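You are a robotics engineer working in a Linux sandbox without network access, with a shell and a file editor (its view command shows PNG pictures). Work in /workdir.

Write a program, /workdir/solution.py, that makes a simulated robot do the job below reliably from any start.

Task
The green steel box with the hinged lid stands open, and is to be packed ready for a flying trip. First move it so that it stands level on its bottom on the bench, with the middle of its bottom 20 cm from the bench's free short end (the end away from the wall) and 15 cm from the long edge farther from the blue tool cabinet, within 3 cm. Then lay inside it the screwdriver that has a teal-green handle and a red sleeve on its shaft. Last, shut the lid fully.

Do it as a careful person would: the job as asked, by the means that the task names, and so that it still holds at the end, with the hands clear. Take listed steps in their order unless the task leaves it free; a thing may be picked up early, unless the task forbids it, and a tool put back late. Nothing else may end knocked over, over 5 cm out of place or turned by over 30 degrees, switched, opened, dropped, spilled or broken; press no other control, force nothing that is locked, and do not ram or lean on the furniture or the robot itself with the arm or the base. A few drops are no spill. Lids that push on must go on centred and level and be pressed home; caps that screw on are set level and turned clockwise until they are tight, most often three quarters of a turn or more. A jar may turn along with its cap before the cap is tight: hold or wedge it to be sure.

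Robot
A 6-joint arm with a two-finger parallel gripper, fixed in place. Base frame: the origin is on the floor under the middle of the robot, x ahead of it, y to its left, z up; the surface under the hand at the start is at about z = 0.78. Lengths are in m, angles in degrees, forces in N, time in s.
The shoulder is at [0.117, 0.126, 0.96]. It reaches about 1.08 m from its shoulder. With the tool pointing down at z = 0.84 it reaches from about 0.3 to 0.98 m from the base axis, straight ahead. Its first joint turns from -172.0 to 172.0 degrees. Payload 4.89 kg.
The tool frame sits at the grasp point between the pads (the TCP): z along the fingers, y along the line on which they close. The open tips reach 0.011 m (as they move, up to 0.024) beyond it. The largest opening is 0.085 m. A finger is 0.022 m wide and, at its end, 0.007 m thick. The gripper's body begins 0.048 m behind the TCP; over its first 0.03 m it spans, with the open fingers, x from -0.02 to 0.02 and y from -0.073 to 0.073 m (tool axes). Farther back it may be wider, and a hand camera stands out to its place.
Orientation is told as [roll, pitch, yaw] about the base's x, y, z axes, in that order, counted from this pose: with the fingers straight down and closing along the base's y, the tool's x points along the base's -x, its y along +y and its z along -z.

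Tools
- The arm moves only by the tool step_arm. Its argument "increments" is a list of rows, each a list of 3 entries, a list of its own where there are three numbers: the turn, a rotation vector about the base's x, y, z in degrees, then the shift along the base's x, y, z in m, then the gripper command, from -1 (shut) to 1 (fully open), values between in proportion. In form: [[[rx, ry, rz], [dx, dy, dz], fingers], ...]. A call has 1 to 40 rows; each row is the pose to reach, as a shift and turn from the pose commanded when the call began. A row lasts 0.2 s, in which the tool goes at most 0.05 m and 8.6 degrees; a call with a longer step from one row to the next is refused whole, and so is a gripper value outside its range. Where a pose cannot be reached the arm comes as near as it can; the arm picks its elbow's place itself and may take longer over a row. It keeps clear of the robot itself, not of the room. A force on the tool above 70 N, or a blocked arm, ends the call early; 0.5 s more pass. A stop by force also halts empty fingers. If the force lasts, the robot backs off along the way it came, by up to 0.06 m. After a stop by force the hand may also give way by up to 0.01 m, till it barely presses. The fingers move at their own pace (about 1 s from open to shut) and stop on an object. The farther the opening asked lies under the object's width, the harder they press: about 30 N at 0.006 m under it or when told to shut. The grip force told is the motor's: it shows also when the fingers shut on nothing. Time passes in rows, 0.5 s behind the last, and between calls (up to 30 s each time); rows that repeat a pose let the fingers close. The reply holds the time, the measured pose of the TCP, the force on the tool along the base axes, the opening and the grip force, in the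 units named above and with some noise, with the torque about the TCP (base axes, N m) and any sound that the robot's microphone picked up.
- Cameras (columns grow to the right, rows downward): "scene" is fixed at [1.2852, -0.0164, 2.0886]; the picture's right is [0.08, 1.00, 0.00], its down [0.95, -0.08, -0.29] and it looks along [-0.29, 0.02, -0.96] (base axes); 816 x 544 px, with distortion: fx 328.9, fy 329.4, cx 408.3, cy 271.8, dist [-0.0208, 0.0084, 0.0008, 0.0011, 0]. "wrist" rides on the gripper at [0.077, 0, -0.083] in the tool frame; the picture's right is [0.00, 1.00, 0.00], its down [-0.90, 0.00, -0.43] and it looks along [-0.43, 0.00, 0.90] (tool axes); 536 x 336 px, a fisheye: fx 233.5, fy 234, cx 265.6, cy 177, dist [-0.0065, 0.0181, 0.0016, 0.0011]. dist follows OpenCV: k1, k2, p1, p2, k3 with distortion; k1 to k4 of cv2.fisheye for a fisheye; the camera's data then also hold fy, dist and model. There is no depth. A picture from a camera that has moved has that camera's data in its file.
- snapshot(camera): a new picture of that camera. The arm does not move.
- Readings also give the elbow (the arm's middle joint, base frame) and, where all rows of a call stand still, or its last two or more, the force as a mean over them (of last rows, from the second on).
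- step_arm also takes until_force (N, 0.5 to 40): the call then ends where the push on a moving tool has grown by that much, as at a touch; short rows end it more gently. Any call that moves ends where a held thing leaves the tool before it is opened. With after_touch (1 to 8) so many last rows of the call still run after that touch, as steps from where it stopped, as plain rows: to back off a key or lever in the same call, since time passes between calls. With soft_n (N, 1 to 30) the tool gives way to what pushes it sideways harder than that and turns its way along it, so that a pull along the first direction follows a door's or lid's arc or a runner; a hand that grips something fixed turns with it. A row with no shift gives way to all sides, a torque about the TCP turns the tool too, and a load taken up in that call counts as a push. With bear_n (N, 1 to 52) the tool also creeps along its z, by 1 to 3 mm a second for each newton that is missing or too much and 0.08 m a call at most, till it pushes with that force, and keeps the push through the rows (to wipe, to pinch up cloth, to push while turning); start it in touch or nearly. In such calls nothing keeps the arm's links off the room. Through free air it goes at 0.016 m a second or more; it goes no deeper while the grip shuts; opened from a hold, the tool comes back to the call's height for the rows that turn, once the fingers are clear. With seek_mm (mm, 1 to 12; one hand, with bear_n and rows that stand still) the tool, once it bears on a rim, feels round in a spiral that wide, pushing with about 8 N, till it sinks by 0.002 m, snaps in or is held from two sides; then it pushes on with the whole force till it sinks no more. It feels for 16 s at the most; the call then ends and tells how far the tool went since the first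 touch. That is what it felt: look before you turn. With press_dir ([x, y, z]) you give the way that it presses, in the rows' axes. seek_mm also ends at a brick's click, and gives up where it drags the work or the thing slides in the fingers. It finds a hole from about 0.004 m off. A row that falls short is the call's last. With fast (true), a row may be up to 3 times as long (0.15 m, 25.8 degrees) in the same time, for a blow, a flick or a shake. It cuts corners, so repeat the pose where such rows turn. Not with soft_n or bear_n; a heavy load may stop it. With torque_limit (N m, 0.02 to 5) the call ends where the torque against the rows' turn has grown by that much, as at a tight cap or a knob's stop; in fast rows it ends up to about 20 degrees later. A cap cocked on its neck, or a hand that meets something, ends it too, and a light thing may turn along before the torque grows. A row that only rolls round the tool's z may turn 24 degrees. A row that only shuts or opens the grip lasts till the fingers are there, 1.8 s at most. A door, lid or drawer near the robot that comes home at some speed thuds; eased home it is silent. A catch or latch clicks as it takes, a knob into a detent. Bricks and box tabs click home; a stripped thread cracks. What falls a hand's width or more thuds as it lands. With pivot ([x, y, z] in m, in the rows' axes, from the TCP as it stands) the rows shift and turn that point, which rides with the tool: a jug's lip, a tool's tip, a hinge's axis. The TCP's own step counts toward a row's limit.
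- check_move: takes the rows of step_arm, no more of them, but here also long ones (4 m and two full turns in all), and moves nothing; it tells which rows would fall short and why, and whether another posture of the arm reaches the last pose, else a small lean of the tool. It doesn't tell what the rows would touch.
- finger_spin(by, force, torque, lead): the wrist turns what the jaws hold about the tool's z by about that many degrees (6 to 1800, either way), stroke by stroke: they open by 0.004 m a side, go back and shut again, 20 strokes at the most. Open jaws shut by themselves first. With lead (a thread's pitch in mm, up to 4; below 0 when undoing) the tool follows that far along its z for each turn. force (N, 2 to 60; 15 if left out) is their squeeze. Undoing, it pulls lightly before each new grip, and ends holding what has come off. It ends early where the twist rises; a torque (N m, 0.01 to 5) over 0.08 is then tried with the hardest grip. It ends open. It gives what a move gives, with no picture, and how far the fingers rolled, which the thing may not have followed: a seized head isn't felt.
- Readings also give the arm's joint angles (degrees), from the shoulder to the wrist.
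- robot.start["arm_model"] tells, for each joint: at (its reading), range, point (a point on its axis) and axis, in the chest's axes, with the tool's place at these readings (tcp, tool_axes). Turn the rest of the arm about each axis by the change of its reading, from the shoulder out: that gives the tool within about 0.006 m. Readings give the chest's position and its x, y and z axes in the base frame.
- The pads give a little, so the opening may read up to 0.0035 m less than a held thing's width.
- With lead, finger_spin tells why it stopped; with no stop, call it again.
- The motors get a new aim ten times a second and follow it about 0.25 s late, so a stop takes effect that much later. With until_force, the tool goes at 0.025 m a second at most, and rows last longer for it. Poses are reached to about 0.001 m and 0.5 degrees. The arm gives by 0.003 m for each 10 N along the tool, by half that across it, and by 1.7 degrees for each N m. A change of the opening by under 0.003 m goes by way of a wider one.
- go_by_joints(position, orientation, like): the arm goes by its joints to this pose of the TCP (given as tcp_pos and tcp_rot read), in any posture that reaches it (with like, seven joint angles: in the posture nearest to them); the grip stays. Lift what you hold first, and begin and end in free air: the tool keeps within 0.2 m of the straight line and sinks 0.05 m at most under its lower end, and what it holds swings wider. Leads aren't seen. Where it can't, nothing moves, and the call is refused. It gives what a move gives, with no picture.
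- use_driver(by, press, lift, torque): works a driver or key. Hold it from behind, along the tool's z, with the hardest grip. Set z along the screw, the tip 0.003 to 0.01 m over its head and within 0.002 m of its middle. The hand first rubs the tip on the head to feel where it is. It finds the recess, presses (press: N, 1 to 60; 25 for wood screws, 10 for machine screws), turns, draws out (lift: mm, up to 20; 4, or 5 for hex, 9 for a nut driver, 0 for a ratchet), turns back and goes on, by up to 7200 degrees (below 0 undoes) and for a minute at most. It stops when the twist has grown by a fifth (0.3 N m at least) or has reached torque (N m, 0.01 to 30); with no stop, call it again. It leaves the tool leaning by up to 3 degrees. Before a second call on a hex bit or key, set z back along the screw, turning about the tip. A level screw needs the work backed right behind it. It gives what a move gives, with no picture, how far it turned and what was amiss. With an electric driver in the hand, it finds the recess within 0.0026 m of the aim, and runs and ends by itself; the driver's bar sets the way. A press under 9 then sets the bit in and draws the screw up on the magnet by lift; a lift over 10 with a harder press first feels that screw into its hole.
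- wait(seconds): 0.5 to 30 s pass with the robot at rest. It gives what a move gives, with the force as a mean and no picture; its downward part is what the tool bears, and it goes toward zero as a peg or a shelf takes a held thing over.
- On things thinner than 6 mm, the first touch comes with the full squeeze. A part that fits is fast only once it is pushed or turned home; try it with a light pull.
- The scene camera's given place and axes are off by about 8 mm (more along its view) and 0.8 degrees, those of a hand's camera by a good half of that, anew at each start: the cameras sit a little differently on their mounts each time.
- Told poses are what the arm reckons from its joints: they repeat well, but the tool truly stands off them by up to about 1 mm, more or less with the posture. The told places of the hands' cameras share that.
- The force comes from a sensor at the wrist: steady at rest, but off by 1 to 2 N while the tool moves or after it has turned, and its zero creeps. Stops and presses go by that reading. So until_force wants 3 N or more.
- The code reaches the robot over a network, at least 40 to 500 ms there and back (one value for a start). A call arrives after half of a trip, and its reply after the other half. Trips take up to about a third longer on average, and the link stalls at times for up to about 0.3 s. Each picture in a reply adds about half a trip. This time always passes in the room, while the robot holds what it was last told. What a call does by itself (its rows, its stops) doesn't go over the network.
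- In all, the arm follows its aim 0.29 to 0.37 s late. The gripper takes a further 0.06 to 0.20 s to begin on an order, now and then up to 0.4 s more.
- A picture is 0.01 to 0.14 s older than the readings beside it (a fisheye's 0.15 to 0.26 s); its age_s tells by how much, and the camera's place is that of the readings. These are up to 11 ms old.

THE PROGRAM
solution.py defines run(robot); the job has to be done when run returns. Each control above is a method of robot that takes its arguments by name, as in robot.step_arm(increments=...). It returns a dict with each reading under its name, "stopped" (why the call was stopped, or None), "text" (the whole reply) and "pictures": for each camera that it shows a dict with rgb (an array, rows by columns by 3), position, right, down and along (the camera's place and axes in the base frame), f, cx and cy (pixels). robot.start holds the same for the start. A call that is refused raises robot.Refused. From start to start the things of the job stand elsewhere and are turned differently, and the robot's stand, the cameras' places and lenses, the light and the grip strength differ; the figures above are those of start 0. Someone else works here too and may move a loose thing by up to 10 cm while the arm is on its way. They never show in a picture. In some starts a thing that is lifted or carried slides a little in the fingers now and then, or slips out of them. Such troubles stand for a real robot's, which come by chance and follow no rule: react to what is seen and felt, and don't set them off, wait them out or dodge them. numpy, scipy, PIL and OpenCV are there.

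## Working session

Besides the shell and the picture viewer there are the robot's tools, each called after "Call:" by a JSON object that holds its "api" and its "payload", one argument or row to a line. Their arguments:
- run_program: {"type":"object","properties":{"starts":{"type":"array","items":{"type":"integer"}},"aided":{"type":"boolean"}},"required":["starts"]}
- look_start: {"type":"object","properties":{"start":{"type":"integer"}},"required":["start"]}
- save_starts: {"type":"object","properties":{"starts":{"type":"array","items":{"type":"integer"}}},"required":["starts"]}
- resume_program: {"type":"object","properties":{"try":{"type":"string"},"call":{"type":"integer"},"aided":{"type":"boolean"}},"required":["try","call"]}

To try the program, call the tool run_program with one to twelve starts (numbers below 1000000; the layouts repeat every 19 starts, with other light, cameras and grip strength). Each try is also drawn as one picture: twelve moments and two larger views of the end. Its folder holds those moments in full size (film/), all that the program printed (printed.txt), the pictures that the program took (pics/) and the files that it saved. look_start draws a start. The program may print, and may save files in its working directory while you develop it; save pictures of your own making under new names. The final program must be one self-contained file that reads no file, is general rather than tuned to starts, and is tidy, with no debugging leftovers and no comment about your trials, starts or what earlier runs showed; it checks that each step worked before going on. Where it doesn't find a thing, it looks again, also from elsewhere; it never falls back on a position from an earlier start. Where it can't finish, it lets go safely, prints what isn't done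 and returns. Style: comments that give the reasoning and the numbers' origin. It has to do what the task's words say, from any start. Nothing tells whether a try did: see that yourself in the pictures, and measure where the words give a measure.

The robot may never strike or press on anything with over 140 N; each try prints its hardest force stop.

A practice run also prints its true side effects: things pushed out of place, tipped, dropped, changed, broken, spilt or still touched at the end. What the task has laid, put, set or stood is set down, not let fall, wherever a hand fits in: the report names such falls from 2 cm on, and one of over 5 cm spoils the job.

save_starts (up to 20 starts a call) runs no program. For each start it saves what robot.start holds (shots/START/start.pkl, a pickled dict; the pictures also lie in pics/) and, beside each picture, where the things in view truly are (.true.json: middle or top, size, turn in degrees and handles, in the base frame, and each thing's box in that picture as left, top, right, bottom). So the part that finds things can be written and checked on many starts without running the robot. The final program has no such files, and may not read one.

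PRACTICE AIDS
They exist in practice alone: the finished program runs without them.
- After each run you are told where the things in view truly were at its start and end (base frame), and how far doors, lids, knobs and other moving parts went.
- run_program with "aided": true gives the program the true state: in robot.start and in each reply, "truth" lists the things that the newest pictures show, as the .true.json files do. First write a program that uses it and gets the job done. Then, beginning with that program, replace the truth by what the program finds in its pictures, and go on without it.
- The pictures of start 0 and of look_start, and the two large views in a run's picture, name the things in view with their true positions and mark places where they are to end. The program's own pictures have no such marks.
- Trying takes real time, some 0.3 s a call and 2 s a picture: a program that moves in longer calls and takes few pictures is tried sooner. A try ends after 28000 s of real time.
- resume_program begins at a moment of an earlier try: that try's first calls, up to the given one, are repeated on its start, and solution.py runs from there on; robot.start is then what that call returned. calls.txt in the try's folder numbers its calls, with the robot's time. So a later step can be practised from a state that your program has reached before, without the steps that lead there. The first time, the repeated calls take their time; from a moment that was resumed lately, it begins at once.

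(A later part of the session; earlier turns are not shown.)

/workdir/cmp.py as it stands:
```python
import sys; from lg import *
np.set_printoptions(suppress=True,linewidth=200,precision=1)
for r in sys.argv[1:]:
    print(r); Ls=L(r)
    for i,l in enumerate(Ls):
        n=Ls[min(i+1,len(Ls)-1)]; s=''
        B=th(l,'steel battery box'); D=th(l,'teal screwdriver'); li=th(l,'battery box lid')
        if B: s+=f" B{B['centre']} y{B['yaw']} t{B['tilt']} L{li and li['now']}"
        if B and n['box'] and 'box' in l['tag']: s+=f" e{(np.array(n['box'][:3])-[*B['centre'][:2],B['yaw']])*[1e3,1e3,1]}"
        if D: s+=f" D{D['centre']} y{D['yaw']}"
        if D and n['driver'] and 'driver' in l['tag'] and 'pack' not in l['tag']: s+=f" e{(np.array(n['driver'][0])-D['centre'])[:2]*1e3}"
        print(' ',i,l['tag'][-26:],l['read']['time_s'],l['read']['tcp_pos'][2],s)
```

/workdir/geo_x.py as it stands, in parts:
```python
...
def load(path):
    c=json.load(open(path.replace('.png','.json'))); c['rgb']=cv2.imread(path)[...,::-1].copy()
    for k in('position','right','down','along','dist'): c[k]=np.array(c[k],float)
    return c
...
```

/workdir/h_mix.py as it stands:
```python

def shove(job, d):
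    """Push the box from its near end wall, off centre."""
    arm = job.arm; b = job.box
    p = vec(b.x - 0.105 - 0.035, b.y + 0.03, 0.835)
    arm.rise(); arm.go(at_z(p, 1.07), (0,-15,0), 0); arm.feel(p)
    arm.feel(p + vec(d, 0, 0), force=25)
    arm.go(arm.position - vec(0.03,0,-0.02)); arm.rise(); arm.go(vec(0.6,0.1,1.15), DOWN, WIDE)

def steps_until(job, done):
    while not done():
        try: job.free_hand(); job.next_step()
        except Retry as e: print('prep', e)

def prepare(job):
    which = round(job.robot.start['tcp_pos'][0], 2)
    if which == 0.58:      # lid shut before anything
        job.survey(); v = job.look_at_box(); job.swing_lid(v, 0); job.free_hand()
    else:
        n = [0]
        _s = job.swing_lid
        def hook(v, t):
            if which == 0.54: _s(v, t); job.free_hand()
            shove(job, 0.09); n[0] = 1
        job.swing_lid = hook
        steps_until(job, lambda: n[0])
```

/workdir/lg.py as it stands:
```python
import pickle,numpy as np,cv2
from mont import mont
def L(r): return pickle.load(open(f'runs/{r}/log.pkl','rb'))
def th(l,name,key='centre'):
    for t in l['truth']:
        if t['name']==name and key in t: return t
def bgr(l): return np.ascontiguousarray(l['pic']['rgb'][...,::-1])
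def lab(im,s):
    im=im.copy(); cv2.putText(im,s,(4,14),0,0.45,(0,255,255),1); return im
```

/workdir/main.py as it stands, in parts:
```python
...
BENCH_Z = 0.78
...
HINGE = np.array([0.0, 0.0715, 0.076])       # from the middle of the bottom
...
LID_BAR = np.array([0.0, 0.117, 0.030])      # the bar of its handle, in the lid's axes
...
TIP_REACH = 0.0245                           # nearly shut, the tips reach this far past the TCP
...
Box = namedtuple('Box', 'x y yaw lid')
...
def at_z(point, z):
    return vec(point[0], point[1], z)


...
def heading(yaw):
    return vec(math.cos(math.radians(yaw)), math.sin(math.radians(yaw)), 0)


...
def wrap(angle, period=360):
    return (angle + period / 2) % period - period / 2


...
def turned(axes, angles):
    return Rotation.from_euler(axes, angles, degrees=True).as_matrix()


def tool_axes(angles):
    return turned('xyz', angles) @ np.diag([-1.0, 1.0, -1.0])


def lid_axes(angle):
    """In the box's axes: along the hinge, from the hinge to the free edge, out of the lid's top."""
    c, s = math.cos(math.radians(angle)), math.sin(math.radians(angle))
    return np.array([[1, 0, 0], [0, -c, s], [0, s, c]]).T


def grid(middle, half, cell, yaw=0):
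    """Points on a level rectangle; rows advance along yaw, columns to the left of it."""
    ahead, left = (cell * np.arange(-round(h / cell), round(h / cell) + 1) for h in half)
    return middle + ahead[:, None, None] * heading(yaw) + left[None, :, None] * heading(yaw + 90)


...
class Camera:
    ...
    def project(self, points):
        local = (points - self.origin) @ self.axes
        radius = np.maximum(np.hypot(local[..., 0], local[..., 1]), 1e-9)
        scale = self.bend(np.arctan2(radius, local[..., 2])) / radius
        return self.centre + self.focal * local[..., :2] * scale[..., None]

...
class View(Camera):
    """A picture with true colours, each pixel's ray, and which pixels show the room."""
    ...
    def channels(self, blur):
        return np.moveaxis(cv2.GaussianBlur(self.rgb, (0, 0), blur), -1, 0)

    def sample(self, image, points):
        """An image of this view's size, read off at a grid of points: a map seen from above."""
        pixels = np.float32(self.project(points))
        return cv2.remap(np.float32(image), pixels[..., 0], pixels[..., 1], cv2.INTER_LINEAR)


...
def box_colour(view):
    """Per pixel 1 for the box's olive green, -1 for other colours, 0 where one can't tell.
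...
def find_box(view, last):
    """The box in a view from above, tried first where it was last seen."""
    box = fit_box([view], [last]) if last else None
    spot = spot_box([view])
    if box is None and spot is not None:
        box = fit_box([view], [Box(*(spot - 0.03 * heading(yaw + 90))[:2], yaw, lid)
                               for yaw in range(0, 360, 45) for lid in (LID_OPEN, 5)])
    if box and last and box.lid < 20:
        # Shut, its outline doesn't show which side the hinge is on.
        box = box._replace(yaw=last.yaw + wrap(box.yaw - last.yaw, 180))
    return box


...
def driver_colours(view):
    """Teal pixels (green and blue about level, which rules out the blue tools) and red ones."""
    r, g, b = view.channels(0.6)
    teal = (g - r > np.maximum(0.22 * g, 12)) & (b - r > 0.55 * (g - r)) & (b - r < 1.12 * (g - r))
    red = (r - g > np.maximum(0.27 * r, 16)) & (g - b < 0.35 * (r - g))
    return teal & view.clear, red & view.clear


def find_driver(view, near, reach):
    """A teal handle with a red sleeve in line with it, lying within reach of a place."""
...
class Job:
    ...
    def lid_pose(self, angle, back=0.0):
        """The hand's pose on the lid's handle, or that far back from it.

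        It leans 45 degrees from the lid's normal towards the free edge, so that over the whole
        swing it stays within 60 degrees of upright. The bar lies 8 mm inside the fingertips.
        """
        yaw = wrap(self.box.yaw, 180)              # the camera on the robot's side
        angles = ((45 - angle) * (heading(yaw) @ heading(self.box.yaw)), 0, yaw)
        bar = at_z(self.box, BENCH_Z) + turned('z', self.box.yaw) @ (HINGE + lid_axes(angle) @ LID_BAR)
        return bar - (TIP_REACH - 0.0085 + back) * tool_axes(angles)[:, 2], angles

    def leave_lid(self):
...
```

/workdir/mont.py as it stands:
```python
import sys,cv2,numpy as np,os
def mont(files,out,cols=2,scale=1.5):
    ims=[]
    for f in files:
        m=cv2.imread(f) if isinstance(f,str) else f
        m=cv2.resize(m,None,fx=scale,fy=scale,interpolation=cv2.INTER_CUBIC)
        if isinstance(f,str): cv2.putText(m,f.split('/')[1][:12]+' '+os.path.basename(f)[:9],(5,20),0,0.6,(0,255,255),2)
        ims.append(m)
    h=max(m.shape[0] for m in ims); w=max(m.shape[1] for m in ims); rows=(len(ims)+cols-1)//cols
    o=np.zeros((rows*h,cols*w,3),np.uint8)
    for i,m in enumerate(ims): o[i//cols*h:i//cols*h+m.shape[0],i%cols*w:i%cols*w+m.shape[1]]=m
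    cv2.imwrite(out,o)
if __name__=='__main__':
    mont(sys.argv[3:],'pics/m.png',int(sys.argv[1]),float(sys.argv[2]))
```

```bash
cd /workdir && python3 cmp.py 020_start0 | cut -c1-115 | sed -n 11,20p; grep -n -E "swing_lid" runs/020_start0/moves.txt | cut -c1-130 | sed -n '6,20p'; python3 -c "
from lg import *
l=L('020_start0')
for i in (12,13,14,15): print(l[i]['tag'], np.round(l[i]['box'],3))
mont([bgr(l[i]) for i in (11,12,14,15)],'pics/m.png',2,1.1)
"
```

```text
  9 survey/lookouts 73.0 1.1203  B[0.732, -0.074, 0.817] y2.0 t0 L-0.0 D[0.602, 0.462, 0.791] y77.0
  10 next_step/look_at_box 79.2 1.1195  B[0.732, -0.074, 0.817] y2.0 t0 L-0.0 e[  -1.1    0.5 -180.4] D[0.602, 0.46
  11 swing_lid/check_box 89.1 0.98  B[0.732, -0.074, 0.817] y2.0 t0 L-0.0 e[  -0.8    0.4 -180.4] D[0.602, 0.462, 0
  12 swing_lid/check_box 94.1 0.9266  B[0.732, -0.074, 0.817] y2.0 t0 L-0.0 e[  -0.4    0.7 -180.4] D[0.602, 0.462,
  13 swing_lid/check_box 97.8 0.8976  B[0.732, -0.074, 0.817] y2.0 t0 L-0.0 e[  -0.4    0.7 -180.4] D[0.602, 0.462,
  14 next_step/look_at_box 108.6 1.1207  B[0.732, -0.074, 0.817] y2.0 t0 L-0.0 e[  -1.7    0.2 -180.5] D[0.602, 0.4
  15 swing_lid/check_box 118.6 0.977  B[0.732, -0.074, 0.817] y2.0 t0 L-0.0 e[  -1.    -0.1 -180.6] D[0.602, 0.462,
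  16 swing_lid/check_box 123.8 0.924  B[0.732, -0.074, 0.817] y2.0 t0 L-0.0 e[  -0.7    0.  -180.5] D[0.602, 0.462,
  17 swing_lid/check_box 127.6 0.8981  B[0.732, -0.074, 0.817] y2.0 t0 L-0.0 e[  -0.7    0.  -180.5] D[0.602, 0.462
  18 next_step/look_at_box 138.2 1.1206  B[0.732, -0.074, 0.817] y2.0 t0 L-0.0 e[  -1.4    0.2 -180.4] D[0.602, 0.4
17:['swing_lid', 'settle'] 39.4 [0.7323, 0.0709, 0.9696] [-59.7, -0.3, -0.2] [1.3, -1.0, 0.8] 0.0082  []
18:['prepare', 'swing_lid'] 47.1 [0.7328, -0.1268, 0.9073] [39.9, -0.3, 0.6] [-7.1, -0.2, 0.5] 0.0082  []
19:['swing_lid', 'settle'] 48.1 [0.7328, -0.1269, 0.9073] [39.8, -0.4, 0.6] [-6.8, -0.7, -0.6] 0.0082  []
20:['swing_lid', 'feel'] 52.6 [0.7327, -0.1308, 0.8963] [46.1, -0.3, 0.4] [-0.4, 0.6, 0.3] 0.0082 stopped in row 19: the force on 
33:['swing_lid', 'go'] 81.6 [0.7282, 0.0471, 1.12] [-41.6, -0.1, 1.7] [5.5, 1.5, -1.2] 0.0246  []
34:['swing_lid', 'feel'] 88.0 [0.7274, 0.0467, 0.98] [-41.6, 0.0, 1.7] [0.5, 0.3, 0.2] 0.0246  []
36:['swing_lid', 'feel'] 93.0 [0.729, 0.0064, 0.9264] [-43.5, 0.3, 1.6] [-0.2, 0.1, -0.1] 0.0246  []
38:['swing_lid', 'feel'] 96.7 [0.7297, -0.0165, 0.8977] [-44.5, 0.0, 1.6] [0.1, -0.2, -0.4] 0.0246  []
40:['swing_lid', 'fingers'] 99.6 [0.7296, -0.0175, 0.8976] [-44.5, 0.0, 1.6] [0.2, 0.3, -0.1] 0.0  []
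41:['swing_lid', 'settle'] 100.6 [0.7296, -0.0175, 0.8976] [-44.5, 0.0, 1.6] [0.1, 0.0, -0.4] 0.0  []
47:['swing_lid', 'go'] 111.1 [0.7273, 0.0486, 1.1198] [-42.3, 0.0, 1.6] [-0.3, -1.0, 0.1] 0.025  []
48:['swing_lid', 'feel'] 117.6 [0.7268, 0.0477, 0.9768] [-42.3, 0.0, 1.6] [0.3, 0.3, 0.5] 0.025  []
50:['swing_lid', 'feel'] 122.7 [0.7289, 0.0068, 0.924] [-44.3, -0.2, 1.0] [-0.1, 0.4, -0.2] 0.025  []
52:['swing_lid', 'feel'] 126.5 [0.7298, -0.0175, 0.898] [-44.7, -0.1, 1.4] [0.4, -0.3, -0.2] 0.025  []
54:['swing_lid', 'fingers'] 129.2 [0.7299, -0.0173, 0.8981] [-44.7, 0.4, 1.5] [0.1, -0.2, -0.5] 0.0  []
swing_lid/check_box [ 7.31000e-01 -7.40000e-02 -1.78421e+02  1.54800e+00]
swing_lid/check_box [ 7.32000e-01 -7.30000e-02 -1.78446e+02  5.46000e-01]
next_step/look_at_box [ 7.32000e-01 -7.30000e-02 -1.78446e+02  5.46000e-01]
swing_lid/check_box [ 7.30000e-01 -7.40000e-02 -1.78475e+02  2.64700e+00]
```

View /workdir/pics/m.png

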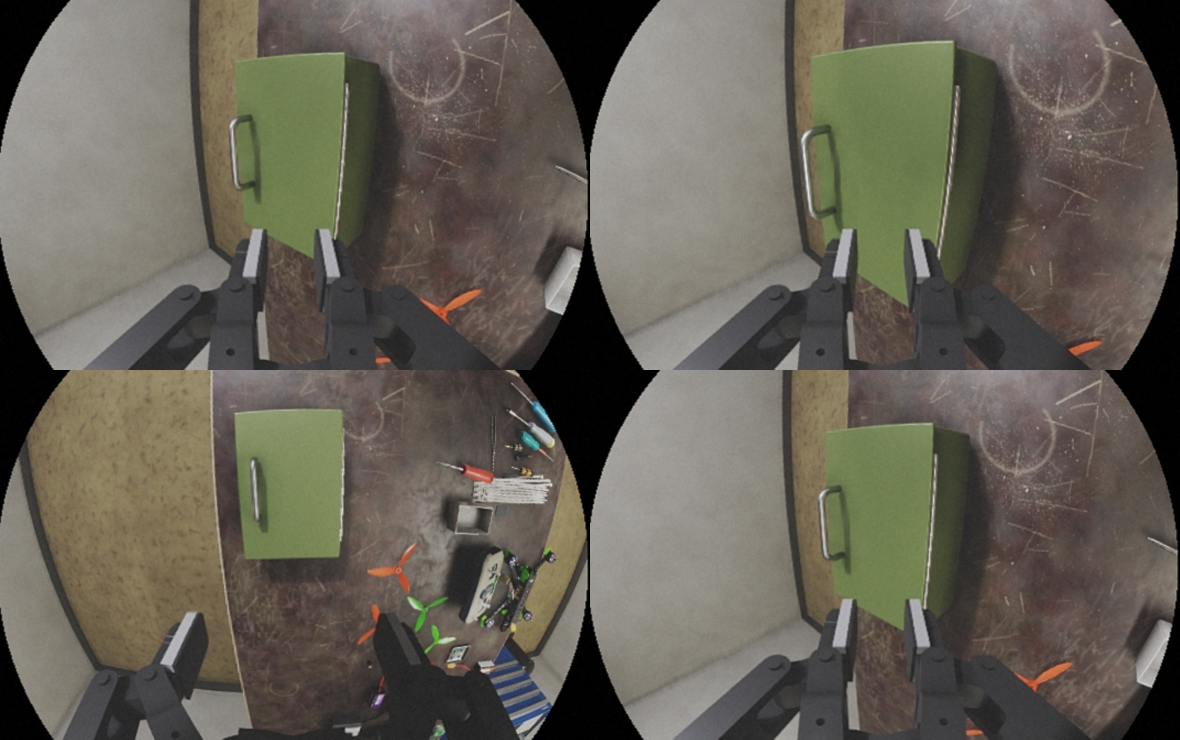

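```bash
cd /workdir && python3 - <<'EOF'
s=open('main.py').read()
def rep(a,b):
    global s
    assert s.count(a)==1,(s.count(a),a)
    s=s.replace(a,b)
rep('''    if box and last and box.lid < 20:
        # Shut, its outline doesn't show which side the hinge is on.
        box = box._replace(yaw=last.yaw + wrap(box.yaw - last.yaw, 180))
    return box
''','''    if box is None or box.lid > 15:
        return box

    # Shut, its outline doesn't show which side the hinge is on, but the bare steel handle does.
    def olive_at_bar(box):
        return view.sample(box_colour(view), grid(lid_bar(box, 0), (0.03, 0.002), 0.002, box.yaw)).mean()

    return min(box, box._replace(yaw=wrap(box.yaw + 180)), key=olive_at_bar)
''')
rep('''def grid(middle, half''','''def lid_bar(box, angle):
    """Where the middle of the lid's handle is with the lid at that angle."""
    return at_z(box, BENCH_Z) + turned('z', box.yaw) @ (HINGE + lid_axes(angle) @ LID_BAR)


def grid(middle, half''')
rep('''        bar = at_z(self.box, BENCH_Z) + turned('z', self.box.yaw) @ (HINGE + lid_axes(angle) @ LID_BAR)
        return bar - (TIP_REACH - 0.0085 + back) * tool_axes(angles)[:, 2], angles
''','''        behind = TIP_REACH - 0.0085 + back
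        return lid_bar(self.box, angle) - behind * tool_axes(angles)[:, 2], angles
''')
open('main.py','w').write(s)
EOF
cat > t9.py <<'EOF'
import glob, main as M; from lg import *
for r in sorted(glob.glob('runs/01[0136-9]_*/log.pkl')):
    ls=pickle.load(open(r,'rb')); l=ls[-1]; li=th(l,'battery box lid'); B=th(l,'steel battery box')
    if not li or li['now']>5 or not B: continue
    v=M.View(l['pic'],l['read'],l['mount'],l['gain'])
    b=M.find_box(v,M.Box(*l['box']))
    o=[v.sample(M.box_colour(v), M.grid(M.lid_bar(q,0),(0.03,0.002),0.002,q.yaw)).mean() for q in (b,b._replace(yaw=b.yaw+180))]
    print(r[5:-8], round(M.wrap(b.yaw-B['yaw'])), round(b.lid,1), np.round(o,2), end=' | ')
EOF
python3 t9.py; cat main.py dev_tail.py h_mix.py > solution.py
```

```text
010_start0 0 4.2 [-0.54  1.  ] | 010_start3 0 3.0 [-0.45  1.  ] | 011_start1 0 4.4 [-0.51  1.  ] | 011_start2 0 2.2 [-0.39  1.  ] | 011_start24 0 5.8 [-0.35  1.  ] | 011_start4 0 0.0 [-0.19  1.  ] | 011_start5 0 4.5 [-0.45  1.  ] | 011_start6 1 3.6 [-0.53  1.  ] | 013_start10 0 4.9 [-0.67  1.  ] | 013_start11 0 2.9 [-0.11  1.  ] | 013_start12 0 4.2 [-0.47  1.  ] | 013_start2 0 3.2 [-0.45  1.  ] | 013_start8 0 4.7 [-0.57  1.  ] | 013_start9 0 3.9 [-0.85  1.  ] | 016_start14 0 3.3 [-0.53  1.  ] | 016_start15 0 3.2 [-0.51  1.  ] | 016_start16 0 3.8 [-0.31  1.  ] | 016_start17 0 4.5 [-0.77  1.  ] | 016_start18 0 7.2 [-0.52  1.  ] | 018_start13 1 8.4 [-0.42  1.  ] | 018_start3 0 3.1 [-0.64  1.  ] | 019_start0 0 4.1 [-0.65  1.  ] | 
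```

Call:
{"api": "run_program", "payload": {
  "starts": [0,6],
  "aided": true
}}

```text
start 0: the program ran to its end; ended at 314 s after 173 calls; force stops 0; side effects: none; picture: runs/021_start0/film.png
truly, at the start (base frame, m): steel battery box middle [0.732, -0.074, 0.817], turned 0.0 degrees; bare bench edge top [1.08, -0.075, 0.78], turned -180.0 degrees; teal screwdriver middle [0.602, 0.462, 0.791], turned 77.0 degrees; steel battery box top [0.732, -0.074, 0.783], turned 0.0 degrees; battery box lid middle [0.732, 0.019, 0.927], turned to 105.0 degrees (shut 0.0, open 105.0)
truly, at the end (base frame, m): steel battery box middle [0.657, -0.051, 0.817], turned -179.0 degrees; bare bench edge top [1.08, -0.075, 0.78], turned -180.0 degrees; battery box lid middle [0.657, -0.049, 0.859], turned to -0.0 degrees (shut 0.0, open 105.0); orange left-turning propeller middle [0.9, 0.126, 0.783], turned -81.0 degrees
truly, parts that move: battery box lid turns from 0 (shut) to 105 (open) degrees: 105 at the start, -0 to 105 on the way, -0 at the end; roll stick turns from 0 (shut) to 22 (open) degrees: -0 at the start, -0 to -0 on the way, -0 at the end; transmitter model wheel turns from 0 (shut) to 360 (open) degrees: -0 at the start, -0 to -0 on the way, -0 at the end; pitch stick turns from 0 (shut) to 24 (open) degrees: -0.1 at the start, -0.1 to -0.1 on the way, -0.1 at the end; beeper switch turns from -16 (shut) to 16 (open) degrees: -16 at the start, -16 to -16 on the way, -16 at the end; transmitter select key slides from 0 (shut) to 1 (open) mm: -0 at the start, -0 to -0 on the way, -0 at the end; throttle stick turns from -24 (shut) to 24 (open) degrees: -24 at the start, -24 to -24 on the way, -24 at the end; front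 right motor turns from 0 (shut) to 360 (open) degrees: -0 at the start, -0 to -0 on the way, -0 at the end
prepared
Looking again: the box is no longer where it was.
Done: the box stands 1 mm from its place, with the screwdriver inside and the lid shut.

start 6: the program ran to its end; ended at 426 s after 199 calls; force stops 0; side effects: none; picture: runs/021_start6/film.png
truly, at the start (base frame, m): steel battery box middle [0.949, -0.067, 0.817], turned 0.0 degrees; bare bench edge top [1.03, -0.075, 0.78], turned 180.0 degrees; teal screwdriver middle [0.552, 0.462, 0.791], turned 77.0 degrees; steel battery box top [0.949, -0.067, 0.783], turned 0.0 degrees; battery box lid middle [0.949, 0.026, 0.927], turned to 105.0 degrees (shut 0.0, open 105.0)
truly, at the end (base frame, m): bare bench edge top [1.03, -0.075, 0.78], turned 180.0 degrees; battery box lid middle [0.609, -0.045, 0.859], turned to -0.0 degrees (shut 0.0, open 105.0); orange left-turning propeller middle [0.85, 0.126, 0.783], turned -81.0 degrees
truly, parts that move: battery box lid turns from 0 (shut) to 105 (open) degrees: 105 at the start, -0 to 105 on the way, -0 at the end; roll stick turns from 0 (shut) to 22 (open) degrees: -0 at the start, -0 to -0 on the way, -0 at the end; transmitter model wheel turns from 0 (shut) to 360 (open) degrees: -0 at the start, -0 to -0 on the way, -0 at the end; pitch stick turns from 0 (shut) to 24 (open) degrees: -0.1 at the start, -0.1 to -0.1 on the way, -0.1 at the end; transmitter select key slides from 0 (shut) to 1 (open) mm: -0 at the start, -0 to -0 on the way, -0 at the end; beeper switch turns from -16 (shut) to 16 (open) degrees: -16 at the start, -16 to -16 on the way, -16 at the end; transmitter back key slides from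 0 (shut) to 1 (open) mm: -0 at the start, -0 to -0 on the way, -0 at the end; front right motor turns from 0 (shut) to 360 (open) degrees: -0 at the start, -0 to -0 on the way, -0 at the end
prep the box is no longer where it was
prepared
Done: the box stands 3 mm from its place, with the screwdriver inside and the lid shut.
```

```bash
cd /workdir && cp main.py main_v3.py && cat main.py dev_tail.py > solution.py
```

```text
(no output)
```

Call:
{"api": "run_program", "payload": {
  "starts": [100,101,102,103,104,105,106,107,108,109,110,111],
  "aided": true
}}

```text
start 100: the program ran to its end; ended at 232 s after 113 calls; force stops 0; side effects: none; picture: runs/022_start100/film.png
truly, at the start (base frame, m): steel battery box middle [0.906, -0.102, 0.817], turned 0.0 degrees; bare bench edge top [0.98, -0.075, 0.78], turned 180.0 degrees; teal screwdriver middle [0.502, 0.462, 0.791], turned 77.0 degrees; steel battery box top [0.906, -0.102, 0.783], turned 0.0 degrees; battery box lid middle [0.906, -0.009, 0.927], turned to 105.0 degrees (shut 0.0, open 105.0); 200 mm cable tie middle [0.582, 0.407, 0.796], turned 97.0 degrees; striped hex driver middle [0.516, 0.381, 0.787], turned -82.0 degrees; black hex driver middle [0.53, 0.419, 0.787], turned 105.0 degrees; grey shrink tube middle [0.577, 0.385, 0.784], turned 102.0 degrees; orange precision screwdriver middle [0.56, 0.419, 0.787], turned -92.0 degrees; grey nut driver middle [0.462, 0.424, 0.792], turned -102.0 degrees; steel tweezers middle [0.521, 0.322, 0.782], turned -174.0 degrees; 250 mm cable tie middle [0.594, 0.407, 0.783], turned 96.0 degrees; red screwdriver middle [0.587, 0.251, 0.792], turned -95.0 degrees; 250 mm cable tie middle [0.599, 0.419, 0.783], turned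 96.0 degrees; 150 mm cable tie middle [0.576, 0.428, 0.783], turned -77.0 degrees
truly, at the end (base frame, m): steel battery box middle [0.56, -0.046, 0.817], turned -179.0 degrees; bare bench edge top [0.98, -0.075, 0.78], turned 180.0 degrees; battery box lid middle [0.56, -0.044, 0.859], turned to -0.0 degrees (shut 0.0, open 105.0); orange left-turning propeller middle [0.8, 0.125, 0.783], turned -81.0 degrees
truly, parts that move: battery box lid turns from 0 (shut) to 105 (open) degrees: 105 at the start, -0 to 105 on the way, -0 at the end; roll stick turns from 0 (shut) to 22 (open) degrees: -0 at the start, -0 to -0 on the way, -0 at the end; transmitter model wheel turns from 0 (shut) to 360 (open) degrees: -0 at the start, -0 to -0 on the way, -0 at the end; pitch stick turns from 0 (shut) to 24 (open) degrees: -0.1 at the start, -0.1 to -0.1 on the way, -0.1 at the end; transmitter select key slides from 0 (shut) to 1 (open) mm: -0 at the start, -0 to -0 on the way, -0 at the end; transmitter back key slides from 0 (shut) to 1 (open) mm: -0 at the start, -0 to -0 on the way, -0 at the end; transmitter cal key slides from 0 (shut) to 1 (open) mm: -0 at the start, -0 to -0 on the way, -0 at the end; beeper switch turns from -16 (shut) to 16 (open) degrees: -16 at the start, -16 to -16 on the way, -16 at the end
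Looking again: the box is no longer where it was.
Done: the box stands 1 mm from its place, with the screwdriver inside and the lid shut.

start 101: the program ran to its end; ended at 208 s after 104 calls; force stops 0; side effects: none; picture: runs/022_start101/film.png
truly, at the start (base frame, m): steel battery box middle [0.949, -0.067, 0.817], turned 0.0 degrees; bare bench edge top [1.03, -0.075, 0.78], turned 180.0 degrees; teal screwdriver middle [0.552, 0.462, 0.791], turned 77.0 degrees; steel battery box top [0.949, -0.067, 0.783], turned 0.0 degrees; battery box lid middle [0.949, 0.026, 0.927], turned to 105.0 degrees (shut 0.0, open 105.0)
truly, at the end (base frame, m): steel battery box middle [0.608, -0.042, 0.817], turned -180.0 degrees; bare bench edge top [1.03, -0.075, 0.78], turned 180.0 degrees; battery box lid middle [0.608, -0.04, 0.859], turned to -0.0 degrees (shut 0.0, open 105.0); orange left-turning propeller middle [0.85, 0.125, 0.783], turned -81.0 degrees
truly, parts that move: battery box lid turns from 0 (shut) to 105 (open) degrees: 105 at the start, -0 to 105 on the way, -0 at the end; roll stick turns from 0 (shut) to 22 (open) degrees: -0 at the start, -0 to -0 on the way, -0 at the end; transmitter model wheel turns from 0 (shut) to 360 (open) degrees: -0 at the start, -0 to -0 on the way, -0 at the end; pitch stick turns from 0 (shut) to 24 (open) degrees: -0.1 at the start, -0.1 to -0.1 on the way, -0.1 at the end; transmitter select key slides from 0 (shut) to 1 (open) mm: -0 at the start, -0 to -0 on the way, -0 at the end; front right motor turns from 0 (shut) to 360 (open) degrees: -0 at the start, -0 to -0 on the way, -0 at the end
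Done: the box stands 8 mm from its place, with the screwdriver inside and the lid shut.

start 102: the program ran to its end; ended at 218 s after 119 calls; force stops 0; side effects: none; picture: runs/022_start102/film.png
truly, at the start (base frame, m): steel battery box middle [0.728, -0.026, 0.817], turned 0.0 degrees; bare bench edge top [1.08, -0.075, 0.78], turned 180.0 degrees; teal screwdriver middle [0.602, 0.462, 0.791], turned 77.0 degrees; steel battery box top [0.728, -0.026, 0.783], turned 0.0 degrees; battery box lid middle [0.728, 0.067, 0.927], turned to 105.0 degrees (shut 0.0, open 105.0); steel tweezers middle [0.621, 0.322, 0.782], turned -174.0 degrees; striped hex driver middle [0.616, 0.381, 0.787], turned -82.0 degrees; blue screwdriver middle [0.515, 0.433, 0.792], turned -109.0 degrees; grey nut driver middle [0.562, 0.424, 0.792], turned -102.0 degrees; black hex driver middle [0.63, 0.419, 0.787], turned 105.0 degrees; 200 mm cable tie middle [0.682, 0.407, 0.796], turned 97.0 degrees; red screwdriver middle [0.687, 0.25, 0.792], turned -95.0 degrees; grey shrink tube middle [0.677, 0.385, 0.784], turned 102.0 degrees; orange precision screwdriver middle [0.66, 0.419, 0.787], turned -92.0 degrees; 250 mm cable tie middle [0.694, 0.406, 0.783], turned 96.0 degrees; 150 mm cable tie middle [0.676, 0.428, 0.783], turned -77.0 degrees
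truly, at the end (base frame, m): steel battery box middle [0.659, -0.046, 0.817], turned -179.0 degrees; bare bench edge top [1.08, -0.075, 0.78], turned 180.0 degrees; battery box lid middle [0.659, -0.044, 0.859], turned to -0.0 degrees (shut 0.0, open 105.0); orange left-turning propeller middle [0.9, 0.125, 0.783], turned -81.0 degrees
truly, parts that move: battery box lid turns from 0 (shut) to 105 (open) degrees: 105 at the start, -0 to 105 on the way, -0 at the end; roll stick turns from 0 (shut) to 22 (open) degrees: -0 at the start, -0 to -0 on the way, -0 at the end; transmitter model wheel turns from 0 (shut) to 360 (open) degrees: -0 at the start, -0 to -0 on the way, -0 at the end; pitch stick turns from 0 (shut) to 24 (open) degrees: -0.1 at the start, -0.1 to -0.1 on the way, -0.1 at the end; front right motor turns from 0 (shut) to 360 (open) degrees: -0 at the start, -0 to -0 on the way, -0 at the end
Looking again: the box is no longer where it was.
Done: the box stands 4 mm from its place, with the screwdriver inside and the lid shut.

start 103: the program ran to its end; ended at 208 s after 109 calls; force stops 0; side effects: none; picture: runs/022_start103/film.png
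truly, at the start (base frame, m): steel battery box middle [0.631, -0.129, 0.817], turned 0.0 degrees; bare bench edge top [0.98, -0.075, 0.78], turned 180.0 degrees; teal screwdriver middle [0.502, 0.462, 0.791], turned 77.0 degrees; steel battery box top [0.631, -0.129, 0.783], turned 0.0 degrees; battery box lid middle [0.631, -0.036, 0.927], turned to 105.0 degrees (shut 0.0, open 105.0)
truly, at the end (base frame, m): steel battery box middle [0.56, -0.047, 0.817], turned -179.0 degrees; bare bench edge top [0.98, -0.075, 0.78], turned 180.0 degrees; battery box lid middle [0.56, -0.044, 0.859], turned to -0.0 degrees (shut 0.0, open 105.0); orange left-turning propeller middle [0.8, 0.125, 0.783], turned -81.0 degrees
truly, parts that move: battery box lid turns from 0 (shut) to 105 (open) degrees: 105 at the start, -0 to 105 on the way, -0 at the end; roll stick turns from 0 (shut) to 22 (open) degrees: -0 at the start, -0 to -0 on the way, -0 at the end; transmitter model wheel turns from 0 (shut) to 360 (open) degrees: -0 at the start, -0 to -0 on the way, -0 at the end; pitch stick turns from 0 (shut) to 24 (open) degrees: -0.1 at the start, -0.1 to -0.1 on the way, -0.1 at the end; transmitter select key slides from 0 (shut) to 1 (open) mm: -0 at the start, -0 to -0 on the way, -0 at the end; transmitter back key slides from 0 (shut) to 1 (open) mm: -0 at the start, -0 to -0 on the way, -0 at the end; transmitter cal key slides from 0 (shut) to 1 (open) mm: -0 at the start, -0 to -0 on the way, -0 at the end; front right motor turns from 0 (shut) to 360 (open) degrees: -0 at the start, -0 to -0 on the way, -0 at the end
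Done: the box stands 2 mm from its place, with the screwdriver inside and the lid shut.

start 104: the program ran to its end; ended at 267 s after 129 calls; force stops 0; side effects: none; picture: runs/022_start104/film.png
truly, at the start (base frame, m): steel battery box middle [1.037, -0.125, 0.817], turned 0.0 degrees; bare bench edge top [1.03, -0.125, 0.78], turned 180.0 degrees; teal screwdriver middle [0.552, 0.412, 0.791], turned 77.0 degrees; steel battery box top [1.037, -0.125, 0.783], turned 0.0 degrees; battery box lid middle [1.037, -0.032, 0.927], turned to 105.0 degrees (shut 0.0, open 105.0)
truly, at the end (base frame, m): steel battery box middle [0.609, -0.1, 0.817], turned -179.0 degrees; bare bench edge top [1.03, -0.125, 0.78], turned 180.0 degrees; battery box lid middle [0.609, -0.097, 0.859], turned to -0.0 degrees (shut 0.0, open 105.0); orange left-turning propeller middle [0.85, 0.075, 0.783], turned -81.0 degrees
truly, parts that move: battery box lid turns from 0 (shut) to 105 (open) degrees: 105 at the start, -0 to 105 on the way, -0 at the end; roll stick turns from 0 (shut) to 22 (open) degrees: -0 at the start, -0 to -0 on the way, -0 at the end; transmitter model wheel turns from 0 (shut) to 360 (open) degrees: -0 at the start, -0 to -0 on the way, -0 at the end; pitch stick turns from 0 (shut) to 24 (open) degrees: -0.1 at the start, -0.1 to -0.1 on the way, -0.1 at the end; beeper switch turns from -16 (shut) to 16 (open) degrees: -16 at the start, -16 to -16 on the way, -16 at the end; front right motor turns from 0 (shut) to 360 (open) degrees: -0 at the start, -0 to -0 on the way, -0 at the end
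Looking again: the hand met something on its way to the box's wall.
Done: the box stands 1 mm from its place, with the screwdriver inside and the lid shut.

start 105: the program ran to its end; ended at 299 s after 155 calls; force stops 0; side effects: none; picture: runs/022_start105/film.png
truly, at the start (base frame, m): steel battery box middle [0.969, -0.09, 0.817], turned 0.0 degrees; bare bench edge top [1.03, -0.025, 0.78], turned 180.0 degrees; teal screwdriver middle [0.552, 0.512, 0.791], turned 77.0 degrees; steel battery box top [0.969, -0.09, 0.783], turned 0.0 degrees; battery box lid middle [0.969, 0.003, 0.927], turned to 105.0 degrees (shut 0.0, open 105.0); steel tweezers middle [0.571, 0.372, 0.782], turned -174.0 degrees; striped hex driver middle [0.566, 0.431, 0.787], turned -82.0 degrees; blue screwdriver middle [0.465, 0.483, 0.792], turned -109.0 degrees; grey nut driver middle [0.512, 0.474, 0.792], turned -102.0 degrees; black hex driver middle [0.58, 0.469, 0.787], turned 105.0 degrees; red screwdriver middle [0.637, 0.3, 0.792], turned -95.0 degrees; 200 mm cable tie middle [0.632, 0.457, 0.796], turned 97.0 degrees; grey shrink tube middle [0.627, 0.435, 0.784], turned 102.0 degrees; orange precision screwdriver middle [0.61, 0.469, 0.787], turned -92.0 degrees; 250 mm cable tie middle [0.644, 0.456, 0.783], turned 96.0 degrees; 250 mm cable tie middle [0.649, 0.469, 0.783], turned 96.0 degrees
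truly, at the end (base frame, m): steel battery box middle [0.606, 0.0, 0.817], turned -179.0 degrees; bare bench edge top [1.03, -0.025, 0.78], turned 180.0 degrees; battery box lid middle [0.606, 0.002, 0.859], turned to -0.0 degrees (shut 0.0, open 105.0); orange left-turning propeller middle [0.85, 0.175, 0.783], turned -81.0 degrees
truly, parts that move: battery box lid turns from 0 (shut) to 105 (open) degrees: 105 at the start, -0 to 105 on the way, -0 at the end; transmitter model wheel turns from 0 (shut) to 360 (open) degrees: -0 at the start, -0 to -0 on the way, -0 at the end; roll stick turns from 0 (shut) to 22 (open) degrees: -0 at the start, -0 to -0 on the way, -0 at the end; pitch stick turns from 0 (shut) to 24 (open) degrees: -0.1 at the start, -0.1 to -0.1 on the way, -0.1 at the end; transmitter select key slides from 0 (shut) to 1 (open) mm: -0 at the start, -0 to -0 on the way, -0 at the end; transmitter back key slides from 0 (shut) to 1 (open) mm: -0 at the start, -0 to -0 on the way, -0 at the end; beeper switch turns from -16 (shut) to 16 (open) degrees: -16 at the start, -16 to -16 on the way, -16 at the end; front right motor turns from 0 (shut) to 360 (open) degrees: -0 at the start, -0 to -0 on the way, -0 at the end
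Looking again: the box is no longer where it was.
Looking again: the screwdriver slipped out of the fingers.
Done: the box stands 2 mm from its place, with the screwdriver inside and the lid shut.

start 106: the program ran to its end; ended at 254 s after 118 calls; force stops 0; side effects: none; picture: runs/022_start106/film.png
truly, at the start (base frame, m): steel battery box middle [0.879, -0.1, 0.817], turned 0.0 degrees; bare bench edge top [1.08, -0.075, 0.78], turned 180.0 degrees; teal screwdriver middle [0.602, 0.462, 0.791], turned 77.0 degrees; steel battery box top [0.879, -0.1, 0.783], turned 0.0 degrees; battery box lid middle [0.879, -0.007, 0.927], turned to 105.0 degrees (shut 0.0, open 105.0); red screwdriver middle [0.687, 0.251, 0.792], turned -95.0 degrees; steel tweezers middle [0.621, 0.322, 0.782], turned -174.0 degrees
truly, at the end (base frame, m): steel battery box middle [0.659, -0.043, 0.817], turned -179.0 degrees; bare bench edge top [1.08, -0.075, 0.78], turned 180.0 degrees; battery box lid middle [0.659, -0.041, 0.859], turned to -0.0 degrees (shut 0.0, open 105.0); orange left-turning propeller middle [0.9, 0.126, 0.783], turned -81.0 degrees
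truly, parts that move: battery box lid turns from 0 (shut) to 105 (open) degrees: 105 at the start, -0 to 105 on the way, -0 at the end; roll stick turns from 0 (shut) to 22 (open) degrees: -0 at the start, -0 to -0 on the way, -0 at the end; transmitter model wheel turns from 0 (shut) to 360 (open) degrees: -0 at the start, -0 to -0 on the way, -0 at the end; pitch stick turns from 0 (shut) to 24 (open) degrees: -0.1 at the start, -0.1 to -0.1 on the way, -0.1 at the end; transmitter select key slides from 0 (shut) to 1 (open) mm: -0 at the start, -0 to -0 on the way, -0 at the end
The screwdriver is no longer where it was.
Done: the box stands 6 mm from its place, with the screwdriver inside and the lid shut.

start 107: the program ran to its end; ended at 349 s after 184 calls; force stops 0; side effects: none; picture: runs/022_start107/film.png
truly, at the start (base frame, m): steel battery box middle [0.792, -0.138, 0.817], turned 0.0 degrees; bare bench edge top [1.08, -0.075, 0.78], turned 180.0 degrees; teal screwdriver middle [0.602, 0.462, 0.791], turned 77.0 degrees; steel battery box top [0.792, -0.138, 0.783], turned 0.0 degrees; battery box lid middle [0.792, -0.045, 0.927], turned to 105.0 degrees (shut 0.0, open 105.0); red screwdriver middle [0.687, 0.25, 0.792], turned -95.0 degrees
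truly, at the end (base frame, m): steel battery box middle [0.657, -0.049, 0.817], turned -179.0 degrees; bare bench edge top [1.08, -0.075, 0.78], turned 180.0 degrees; battery box lid middle [0.657, -0.047, 0.859], turned to -0.0 degrees (shut 0.0, open 105.0); orange left-turning propeller middle [0.9, 0.125, 0.783], turned -81.0 degrees
truly, parts that move: battery box lid turns from 0 (shut) to 105 (open) degrees: 105 at the start, -0 to 105 on the way, -0 at the end; roll stick turns from 0 (shut) to 22 (open) degrees: -0 at the start, -0 to -0 on the way, -0 at the end; transmitter model wheel turns from 0 (shut) to 360 (open) degrees: -0 at the start, -0 to -0 on the way, -0 at the end; pitch stick turns from 0 (shut) to 24 (open) degrees: -0.1 at the start, -0.1 to -0.1 on the way, -0.1 at the end; transmitter select key slides from 0 (shut) to 1 (open) mm: -0 at the start, -0 to -0 on the way, -0 at the end; front right motor turns from 0 (shut) to 360 (open) degrees: -0 at the start, -0 to -0 on the way, -0 at the end; beeper switch turns from -16 (shut) to 16 (open) degrees: -16 at the start, -16 to -16 on the way, -16 at the end
Looking again: the box is no longer where it was.
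Looking again: the screwdriver slipped out of the fingers.
Done: the box stands 1 mm from its place, with the screwdriver inside and the lid shut.

start 108: the program ran to its end; ended at 240 s after 130 calls; force stops 0; side effects: none; picture: runs/022_start108/film.png
truly, at the start (base frame, m): steel battery box middle [1.009, -0.182, 0.817], turned 0.0 degrees; bare bench edge top [1.03, -0.125, 0.78], turned 180.0 degrees; teal screwdriver middle [0.552, 0.412, 0.791], turned 77.0 degrees; steel battery box top [1.009, -0.182, 0.783], turned 0.0 degrees; battery box lid middle [1.009, -0.089, 0.927], turned to 105.0 degrees (shut 0.0, open 105.0); steel tweezers middle [0.571, 0.272, 0.782], turned -174.0 degrees; red screwdriver middle [0.637, 0.201, 0.792], turned -95.0 degrees; striped hex driver middle [0.566, 0.331, 0.787], turned -82.0 degrees; 200 mm cable tie middle [0.632, 0.358, 0.796], turned 97.0 degrees; black hex driver middle [0.58, 0.369, 0.787], turned 105.0 degrees
truly, at the end (base frame, m): steel battery box middle [0.611, -0.085, 0.817], turned -179.0 degrees; bare bench edge top [1.03, -0.125, 0.78], turned 180.0 degrees; battery box lid middle [0.611, -0.083, 0.859], turned to -0.0 degrees (shut 0.0, open 105.0); orange left-turning propeller middle [0.85, 0.076, 0.783], turned -81.0 degrees
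truly, parts that move: battery box lid turns from 0 (shut) to 105 (open) degrees: 105 at the start, -0 to 105 on the way, -0 at the end; roll stick turns from 0 (shut) to 22 (open) degrees: -0 at the start, -0 to -0 on the way, -0 at the end; transmitter model wheel turns from 0 (shut) to 360 (open) degrees: -0 at the start, -0 to -0 on the way, -0 at the end; pitch stick turns from 0 (shut) to 24 (open) degrees: -0.1 at the start, -0.1 to -0.1 on the way, -0.1 at the end; beeper switch turns from -16 (shut) to 16 (open) degrees: -16 at the start, -16 to -16 on the way, -16 at the end; front right motor turns from 0 (shut) to 360 (open) degrees: -0 at the start, -0 to -0 on the way, -0 at the end
Looking again: the box is no longer where it was.
Done: the box stands 14 mm from its place, with the screwdriver inside and the lid shut.

start 109: the program ran to its end; ended at 231 s after 116 calls; force stops 0; side effects: none; picture: runs/022_start109/film.png
truly, at the start (base frame, m): steel battery box middle [1.02, -0.034, 0.817], turned 0.0 degrees; bare bench edge top [1.03, -0.025, 0.78], turned 180.0 degrees; teal screwdriver middle [0.552, 0.512, 0.791], turned 77.0 degrees; steel battery box top [1.02, -0.034, 0.783], turned 0.0 degrees; battery box lid middle [1.02, 0.059, 0.927], turned to 105.0 degrees (shut 0.0, open 105.0); steel tweezers middle [0.571, 0.372, 0.782], turned -174.0 degrees; striped hex driver middle [0.566, 0.431, 0.787], turned -82.0 degrees; red screwdriver middle [0.637, 0.301, 0.792], turned -95.0 degrees; black hex driver middle [0.58, 0.469, 0.787], turned 105.0 degrees; grey nut driver middle [0.512, 0.474, 0.792], turned -102.0 degrees; 200 mm cable tie middle [0.632, 0.458, 0.796], turned 97.0 degrees; blue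 screwdriver middle [0.465, 0.483, 0.792], turned -109.0 degrees; grey shrink tube middle [0.627, 0.436, 0.784], turned 102.0 degrees; orange precision screwdriver middle [0.61, 0.469, 0.787], turned -92.0 degrees; 250 mm cable tie middle [0.644, 0.457, 0.783], turned 96.0 degrees
truly, at the end (base frame, m): steel battery box middle [0.609, 0.001, 0.817], turned -178.0 degrees; bare bench edge top [1.03, -0.025, 0.78], turned 180.0 degrees; battery box lid middle [0.609, 0.003, 0.859], turned to -0.0 degrees (shut 0.0, open 105.0); orange left-turning propeller middle [0.85, 0.176, 0.783], turned -81.0 degrees
truly, parts that move: battery box lid turns from 0 (shut) to 105 (open) degrees: 105 at the start, -0 to 105 on the way, -0 at the end; transmitter model wheel turns from 0 (shut) to 360 (open) degrees: -0 at the start, -0 to -0 on the way, -0 at the end; roll stick turns from 0 (shut) to 22 (open) degrees: -0 at the start, -0 to -0 on the way, -0 at the end; pitch stick turns from 0 (shut) to 24 (open) degrees: -0.1 at the start, -0.1 to -0.1 on the way, -0.1 at the end; transmitter select key slides from 0 (shut) to 1 (open) mm: -0 at the start, -0 to -0 on the way, -0 at the end; beeper switch turns from -16 (shut) to 16 (open) degrees: -16 at the start, -16 to -16 on the way, -16 at the end; front right motor turns from 0 (shut) to 360 (open) degrees: -0 at the start, -0 to -0 on the way, -0 at the end
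Done: the box stands 1 mm from its place, with the screwdriver inside and the lid shut.

start 110: the program ran to its end; ended at 192 s after 106 calls; force stops 0; side effects: none; picture: runs/022_start110/film.png
truly, at the start (base frame, m): steel battery box middle [0.782, -0.063, 0.817], turned 0.0 degrees; bare bench edge top [1.03, -0.025, 0.78], turned 180.0 degrees; teal screwdriver middle [0.552, 0.512, 0.791], turned 77.0 degrees; steel battery box top [0.782, -0.063, 0.783], turned 0.0 degrees; battery box lid middle [0.782, 0.03, 0.927], turned to 105.0 degrees (shut 0.0, open 105.0); blue screwdriver middle [0.465, 0.483, 0.792], turned -109.0 degrees; grey nut driver middle [0.512, 0.474, 0.792], turned -102.0 degrees; striped hex driver middle [0.566, 0.431, 0.787], turned -82.0 degrees; steel tweezers middle [0.571, 0.372, 0.782], turned -174.0 degrees; black hex driver middle [0.58, 0.469, 0.787], turned 105.0 degrees; orange precision screwdriver middle [0.61, 0.469, 0.787], turned -92.0 degrees; 200 mm cable tie middle [0.632, 0.457, 0.796], turned 97.0 degrees; grey shrink tube middle [0.627, 0.435, 0.784], turned 102.0 degrees
truly, at the end (base frame, m): steel battery box middle [0.608, 0.003, 0.817], turned -179.0 degrees; bare bench edge top [1.03, -0.025, 0.78], turned 180.0 degrees; battery box lid middle [0.608, 0.005, 0.859], turned to -0.0 degrees (shut 0.0, open 105.0); orange left-turning propeller middle [0.85, 0.175, 0.783], turned -81.0 degrees
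truly, parts that move: battery box lid turns from 0 (shut) to 105 (open) degrees: 105 at the start, -0 to 105 on the way, -0 at the end; transmitter model wheel turns from 0 (shut) to 360 (open) degrees: -0 at the start, -0 to -0 on the way, -0 at the end; roll stick turns from 0 (shut) to 22 (open) degrees: -0 at the start, -0 to -0 on the way, -0 at the end; pitch stick turns from 0 (shut) to 24 (open) degrees: -0.1 at the start, -0.1 to -0.1 on the way, -0.1 at the end; transmitter select key slides from 0 (shut) to 1 (open) mm: -0 at the start, -0 to -0 on the way, -0 at the end; front right motor turns from 0 (shut) to 360 (open) degrees: -0 at the start, -0 to -0 on the way, -0 at the end
Done: the box stands 5 mm from its place, with the screwdriver inside and the lid shut.

start 111: the program ran to its end; ended at 199 s after 99 calls; force stops 0; side effects: none; picture: runs/022_start111/film.png
truly, at the start (base frame, m): steel battery box middle [1.051, -0.064, 0.817], turned 0.0 degrees; bare bench edge top [1.08, -0.025, 0.78], turned 180.0 degrees; teal screwdriver middle [0.602, 0.512, 0.791], turned 77.0 degrees; steel battery box top [1.051, -0.064, 0.783], turned 0.0 degrees; battery box lid middle [1.051, 0.029, 0.927], turned to 105.0 degrees (shut 0.0, open 105.0)
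truly, at the end (base frame, m): steel battery box middle [0.658, 0.004, 0.817], turned -180.0 degrees; bare bench edge top [1.08, -0.025, 0.78], turned 180.0 degrees; teal screwdriver middle [0.602, 0.512, 0.791], turned 77.0 degrees; steel battery box top [0.658, 0.004, 0.783], turned -180.0 degrees; battery box lid middle [0.658, -0.09, 0.927], turned to 105.0 degrees (shut 0.0, open 105.0); roll stick middle [0.878, 0.407, 0.835], turned to -0.0 degrees (shut 0.0, open 22.0); 200 mm cable tie middle [0.682, 0.458, 0.796], turned 97.0 degrees; pitch stick middle [0.878, 0.401, 0.822], turned to -0.1 degrees (shut 0.0, open 24.0); transmitter model wheel middle [0.922, 0.378, 0.847], turned to -0.0 degrees (shut 0.0, open 360.0); 200 mm cable tie middle [0.723, 0.459, 0.784], turned 96.0 degrees; 200 mm cable tie middle [0.728, 0.469, 0.784], turned 96.0 degrees; 200 mm cable tie middle [0.71, 0.461, 0.784], turned 96.0 degrees; 250 mm cable tie middle [0.73, 0.46, 0.783], turned 95.0 degrees; 200 mm cable tie middle [0.715, 0.471, 0.784], turned 96.0 degrees; rubber battery pad middle [0.756, 0.43, 0.781], turned -180.0 degrees; 250 mm cable tie middle [0.719, 0.458, 0.783], turned 96.0 degrees
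truly, parts that move: battery box lid turns from 0 (shut) to 105 (open) degrees: 105 at the start, 105 to 105 on the way, 105 at the end; roll stick turns from 0 (shut) to 22 (open) degrees: -0 at the start, -0 to -0 on the way, -0 at the end; transmitter model wheel turns from 0 (shut) to 360 (open) degrees: -0 at the start, -0 to -0 on the way, -0 at the end; transmitter select key slides from 0 (shut) to 1 (open) mm: -0 at the start, -0 to -0 on the way, -0 at the end; pitch stick turns from 0 (shut) to 24 (open) degrees: -0.1 at the start, -0.1 to -0.1 on the way, -0.1 at the end
Looking again: the screwdriver was not found on the bench.
Stopped, as the screwdriver was not found on the bench. Not done: laying the screwdriver in it, shutting the lid.
```

```bash
cd /workdir && cat > t10.py <<'EOF'
import sys, main as M; from lg import *
r=sys.argv[1]; ls=L(r); ims=[]
print('gain',ls[-1]['gain'], [l['tag'][-14:] for l in ls][:16])
for i in map(int,sys.argv[2:]):
    l=ls[i]; D=th(l,'teal screwdriver'); v=M.View(l['pic'],l['read'],ls[-1]['mount'],ls[-1]['gain'])
    c=np.array(D['centre']); h=M.heading(D['yaw'])
    rgb=np.stack(v.channels(0.6),-1)
    def at(a): 
        p=np.round(v.project(c+a*h+[0,0,0.005])).astype(int); return np.round(rgb[p[1],p[0]]).astype(int).tolist()
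    print(i,'handle',[at(a) for a in(-.055,-.04,-.025)],'sleeve',[at(a) for a in (.005,.015,.025)], M.find_driver(v,c,0.2))
    p=v.project(c).astype(int); t,rd=M.driver_colours(v)
    im=np.uint8(np.clip(v.rgb[...,::-1],0,255)); m=im.copy(); m[t]=(255,255,0); m[rd]=(0,0,255)
    s=np.s_[max(p[1]-45,0):max(p[1]-45,0)+90,max(p[0]-55,0):max(p[0]-55,0)+110]
    ims+=[np.vstack([im[s],m[s]])]
mont(ims,'pics/m.png',len(ims),2.6)
EOF
python3 t10.py 022_start111 0 1 2 10
```

```text
gain [0.95680478 1.         1.02860376] ['urvey/lookouts', 'urvey/lookouts', 'urvey/lookouts', 'ep/look_at_box', '_box/check_box', 'ep/look_at_box', '_box/check_box', '_box/check_box', 'ep/look_at_box', 'ep/pack_driver', 'river/lookouts', 'river/lookouts', 'river/lookouts', 'river/lookouts', 'river/lookouts', 'river/lookouts']
0 handle [[111, 211, 210], [128, 212, 211], [134, 213, 211]] sleeve [[220, 183, 178], [56, 55, 53], [55, 54, 52]] None
1 handle [[131, 212, 211], [150, 215, 213], [160, 220, 220]] sleeve [[208, 175, 169], [207, 173, 167], [188, 165, 156]] None
2 handle [[147, 227, 225], [142, 225, 223], [145, 231, 229]] sleeve [[216, 177, 168], [209, 171, 160], [198, 177, 164]] None
10 handle [[103, 200, 199], [126, 204, 202], [136, 207, 207]] sleeve [[207, 169, 160], [54, 53, 51], [51, 50, 49]] None
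```

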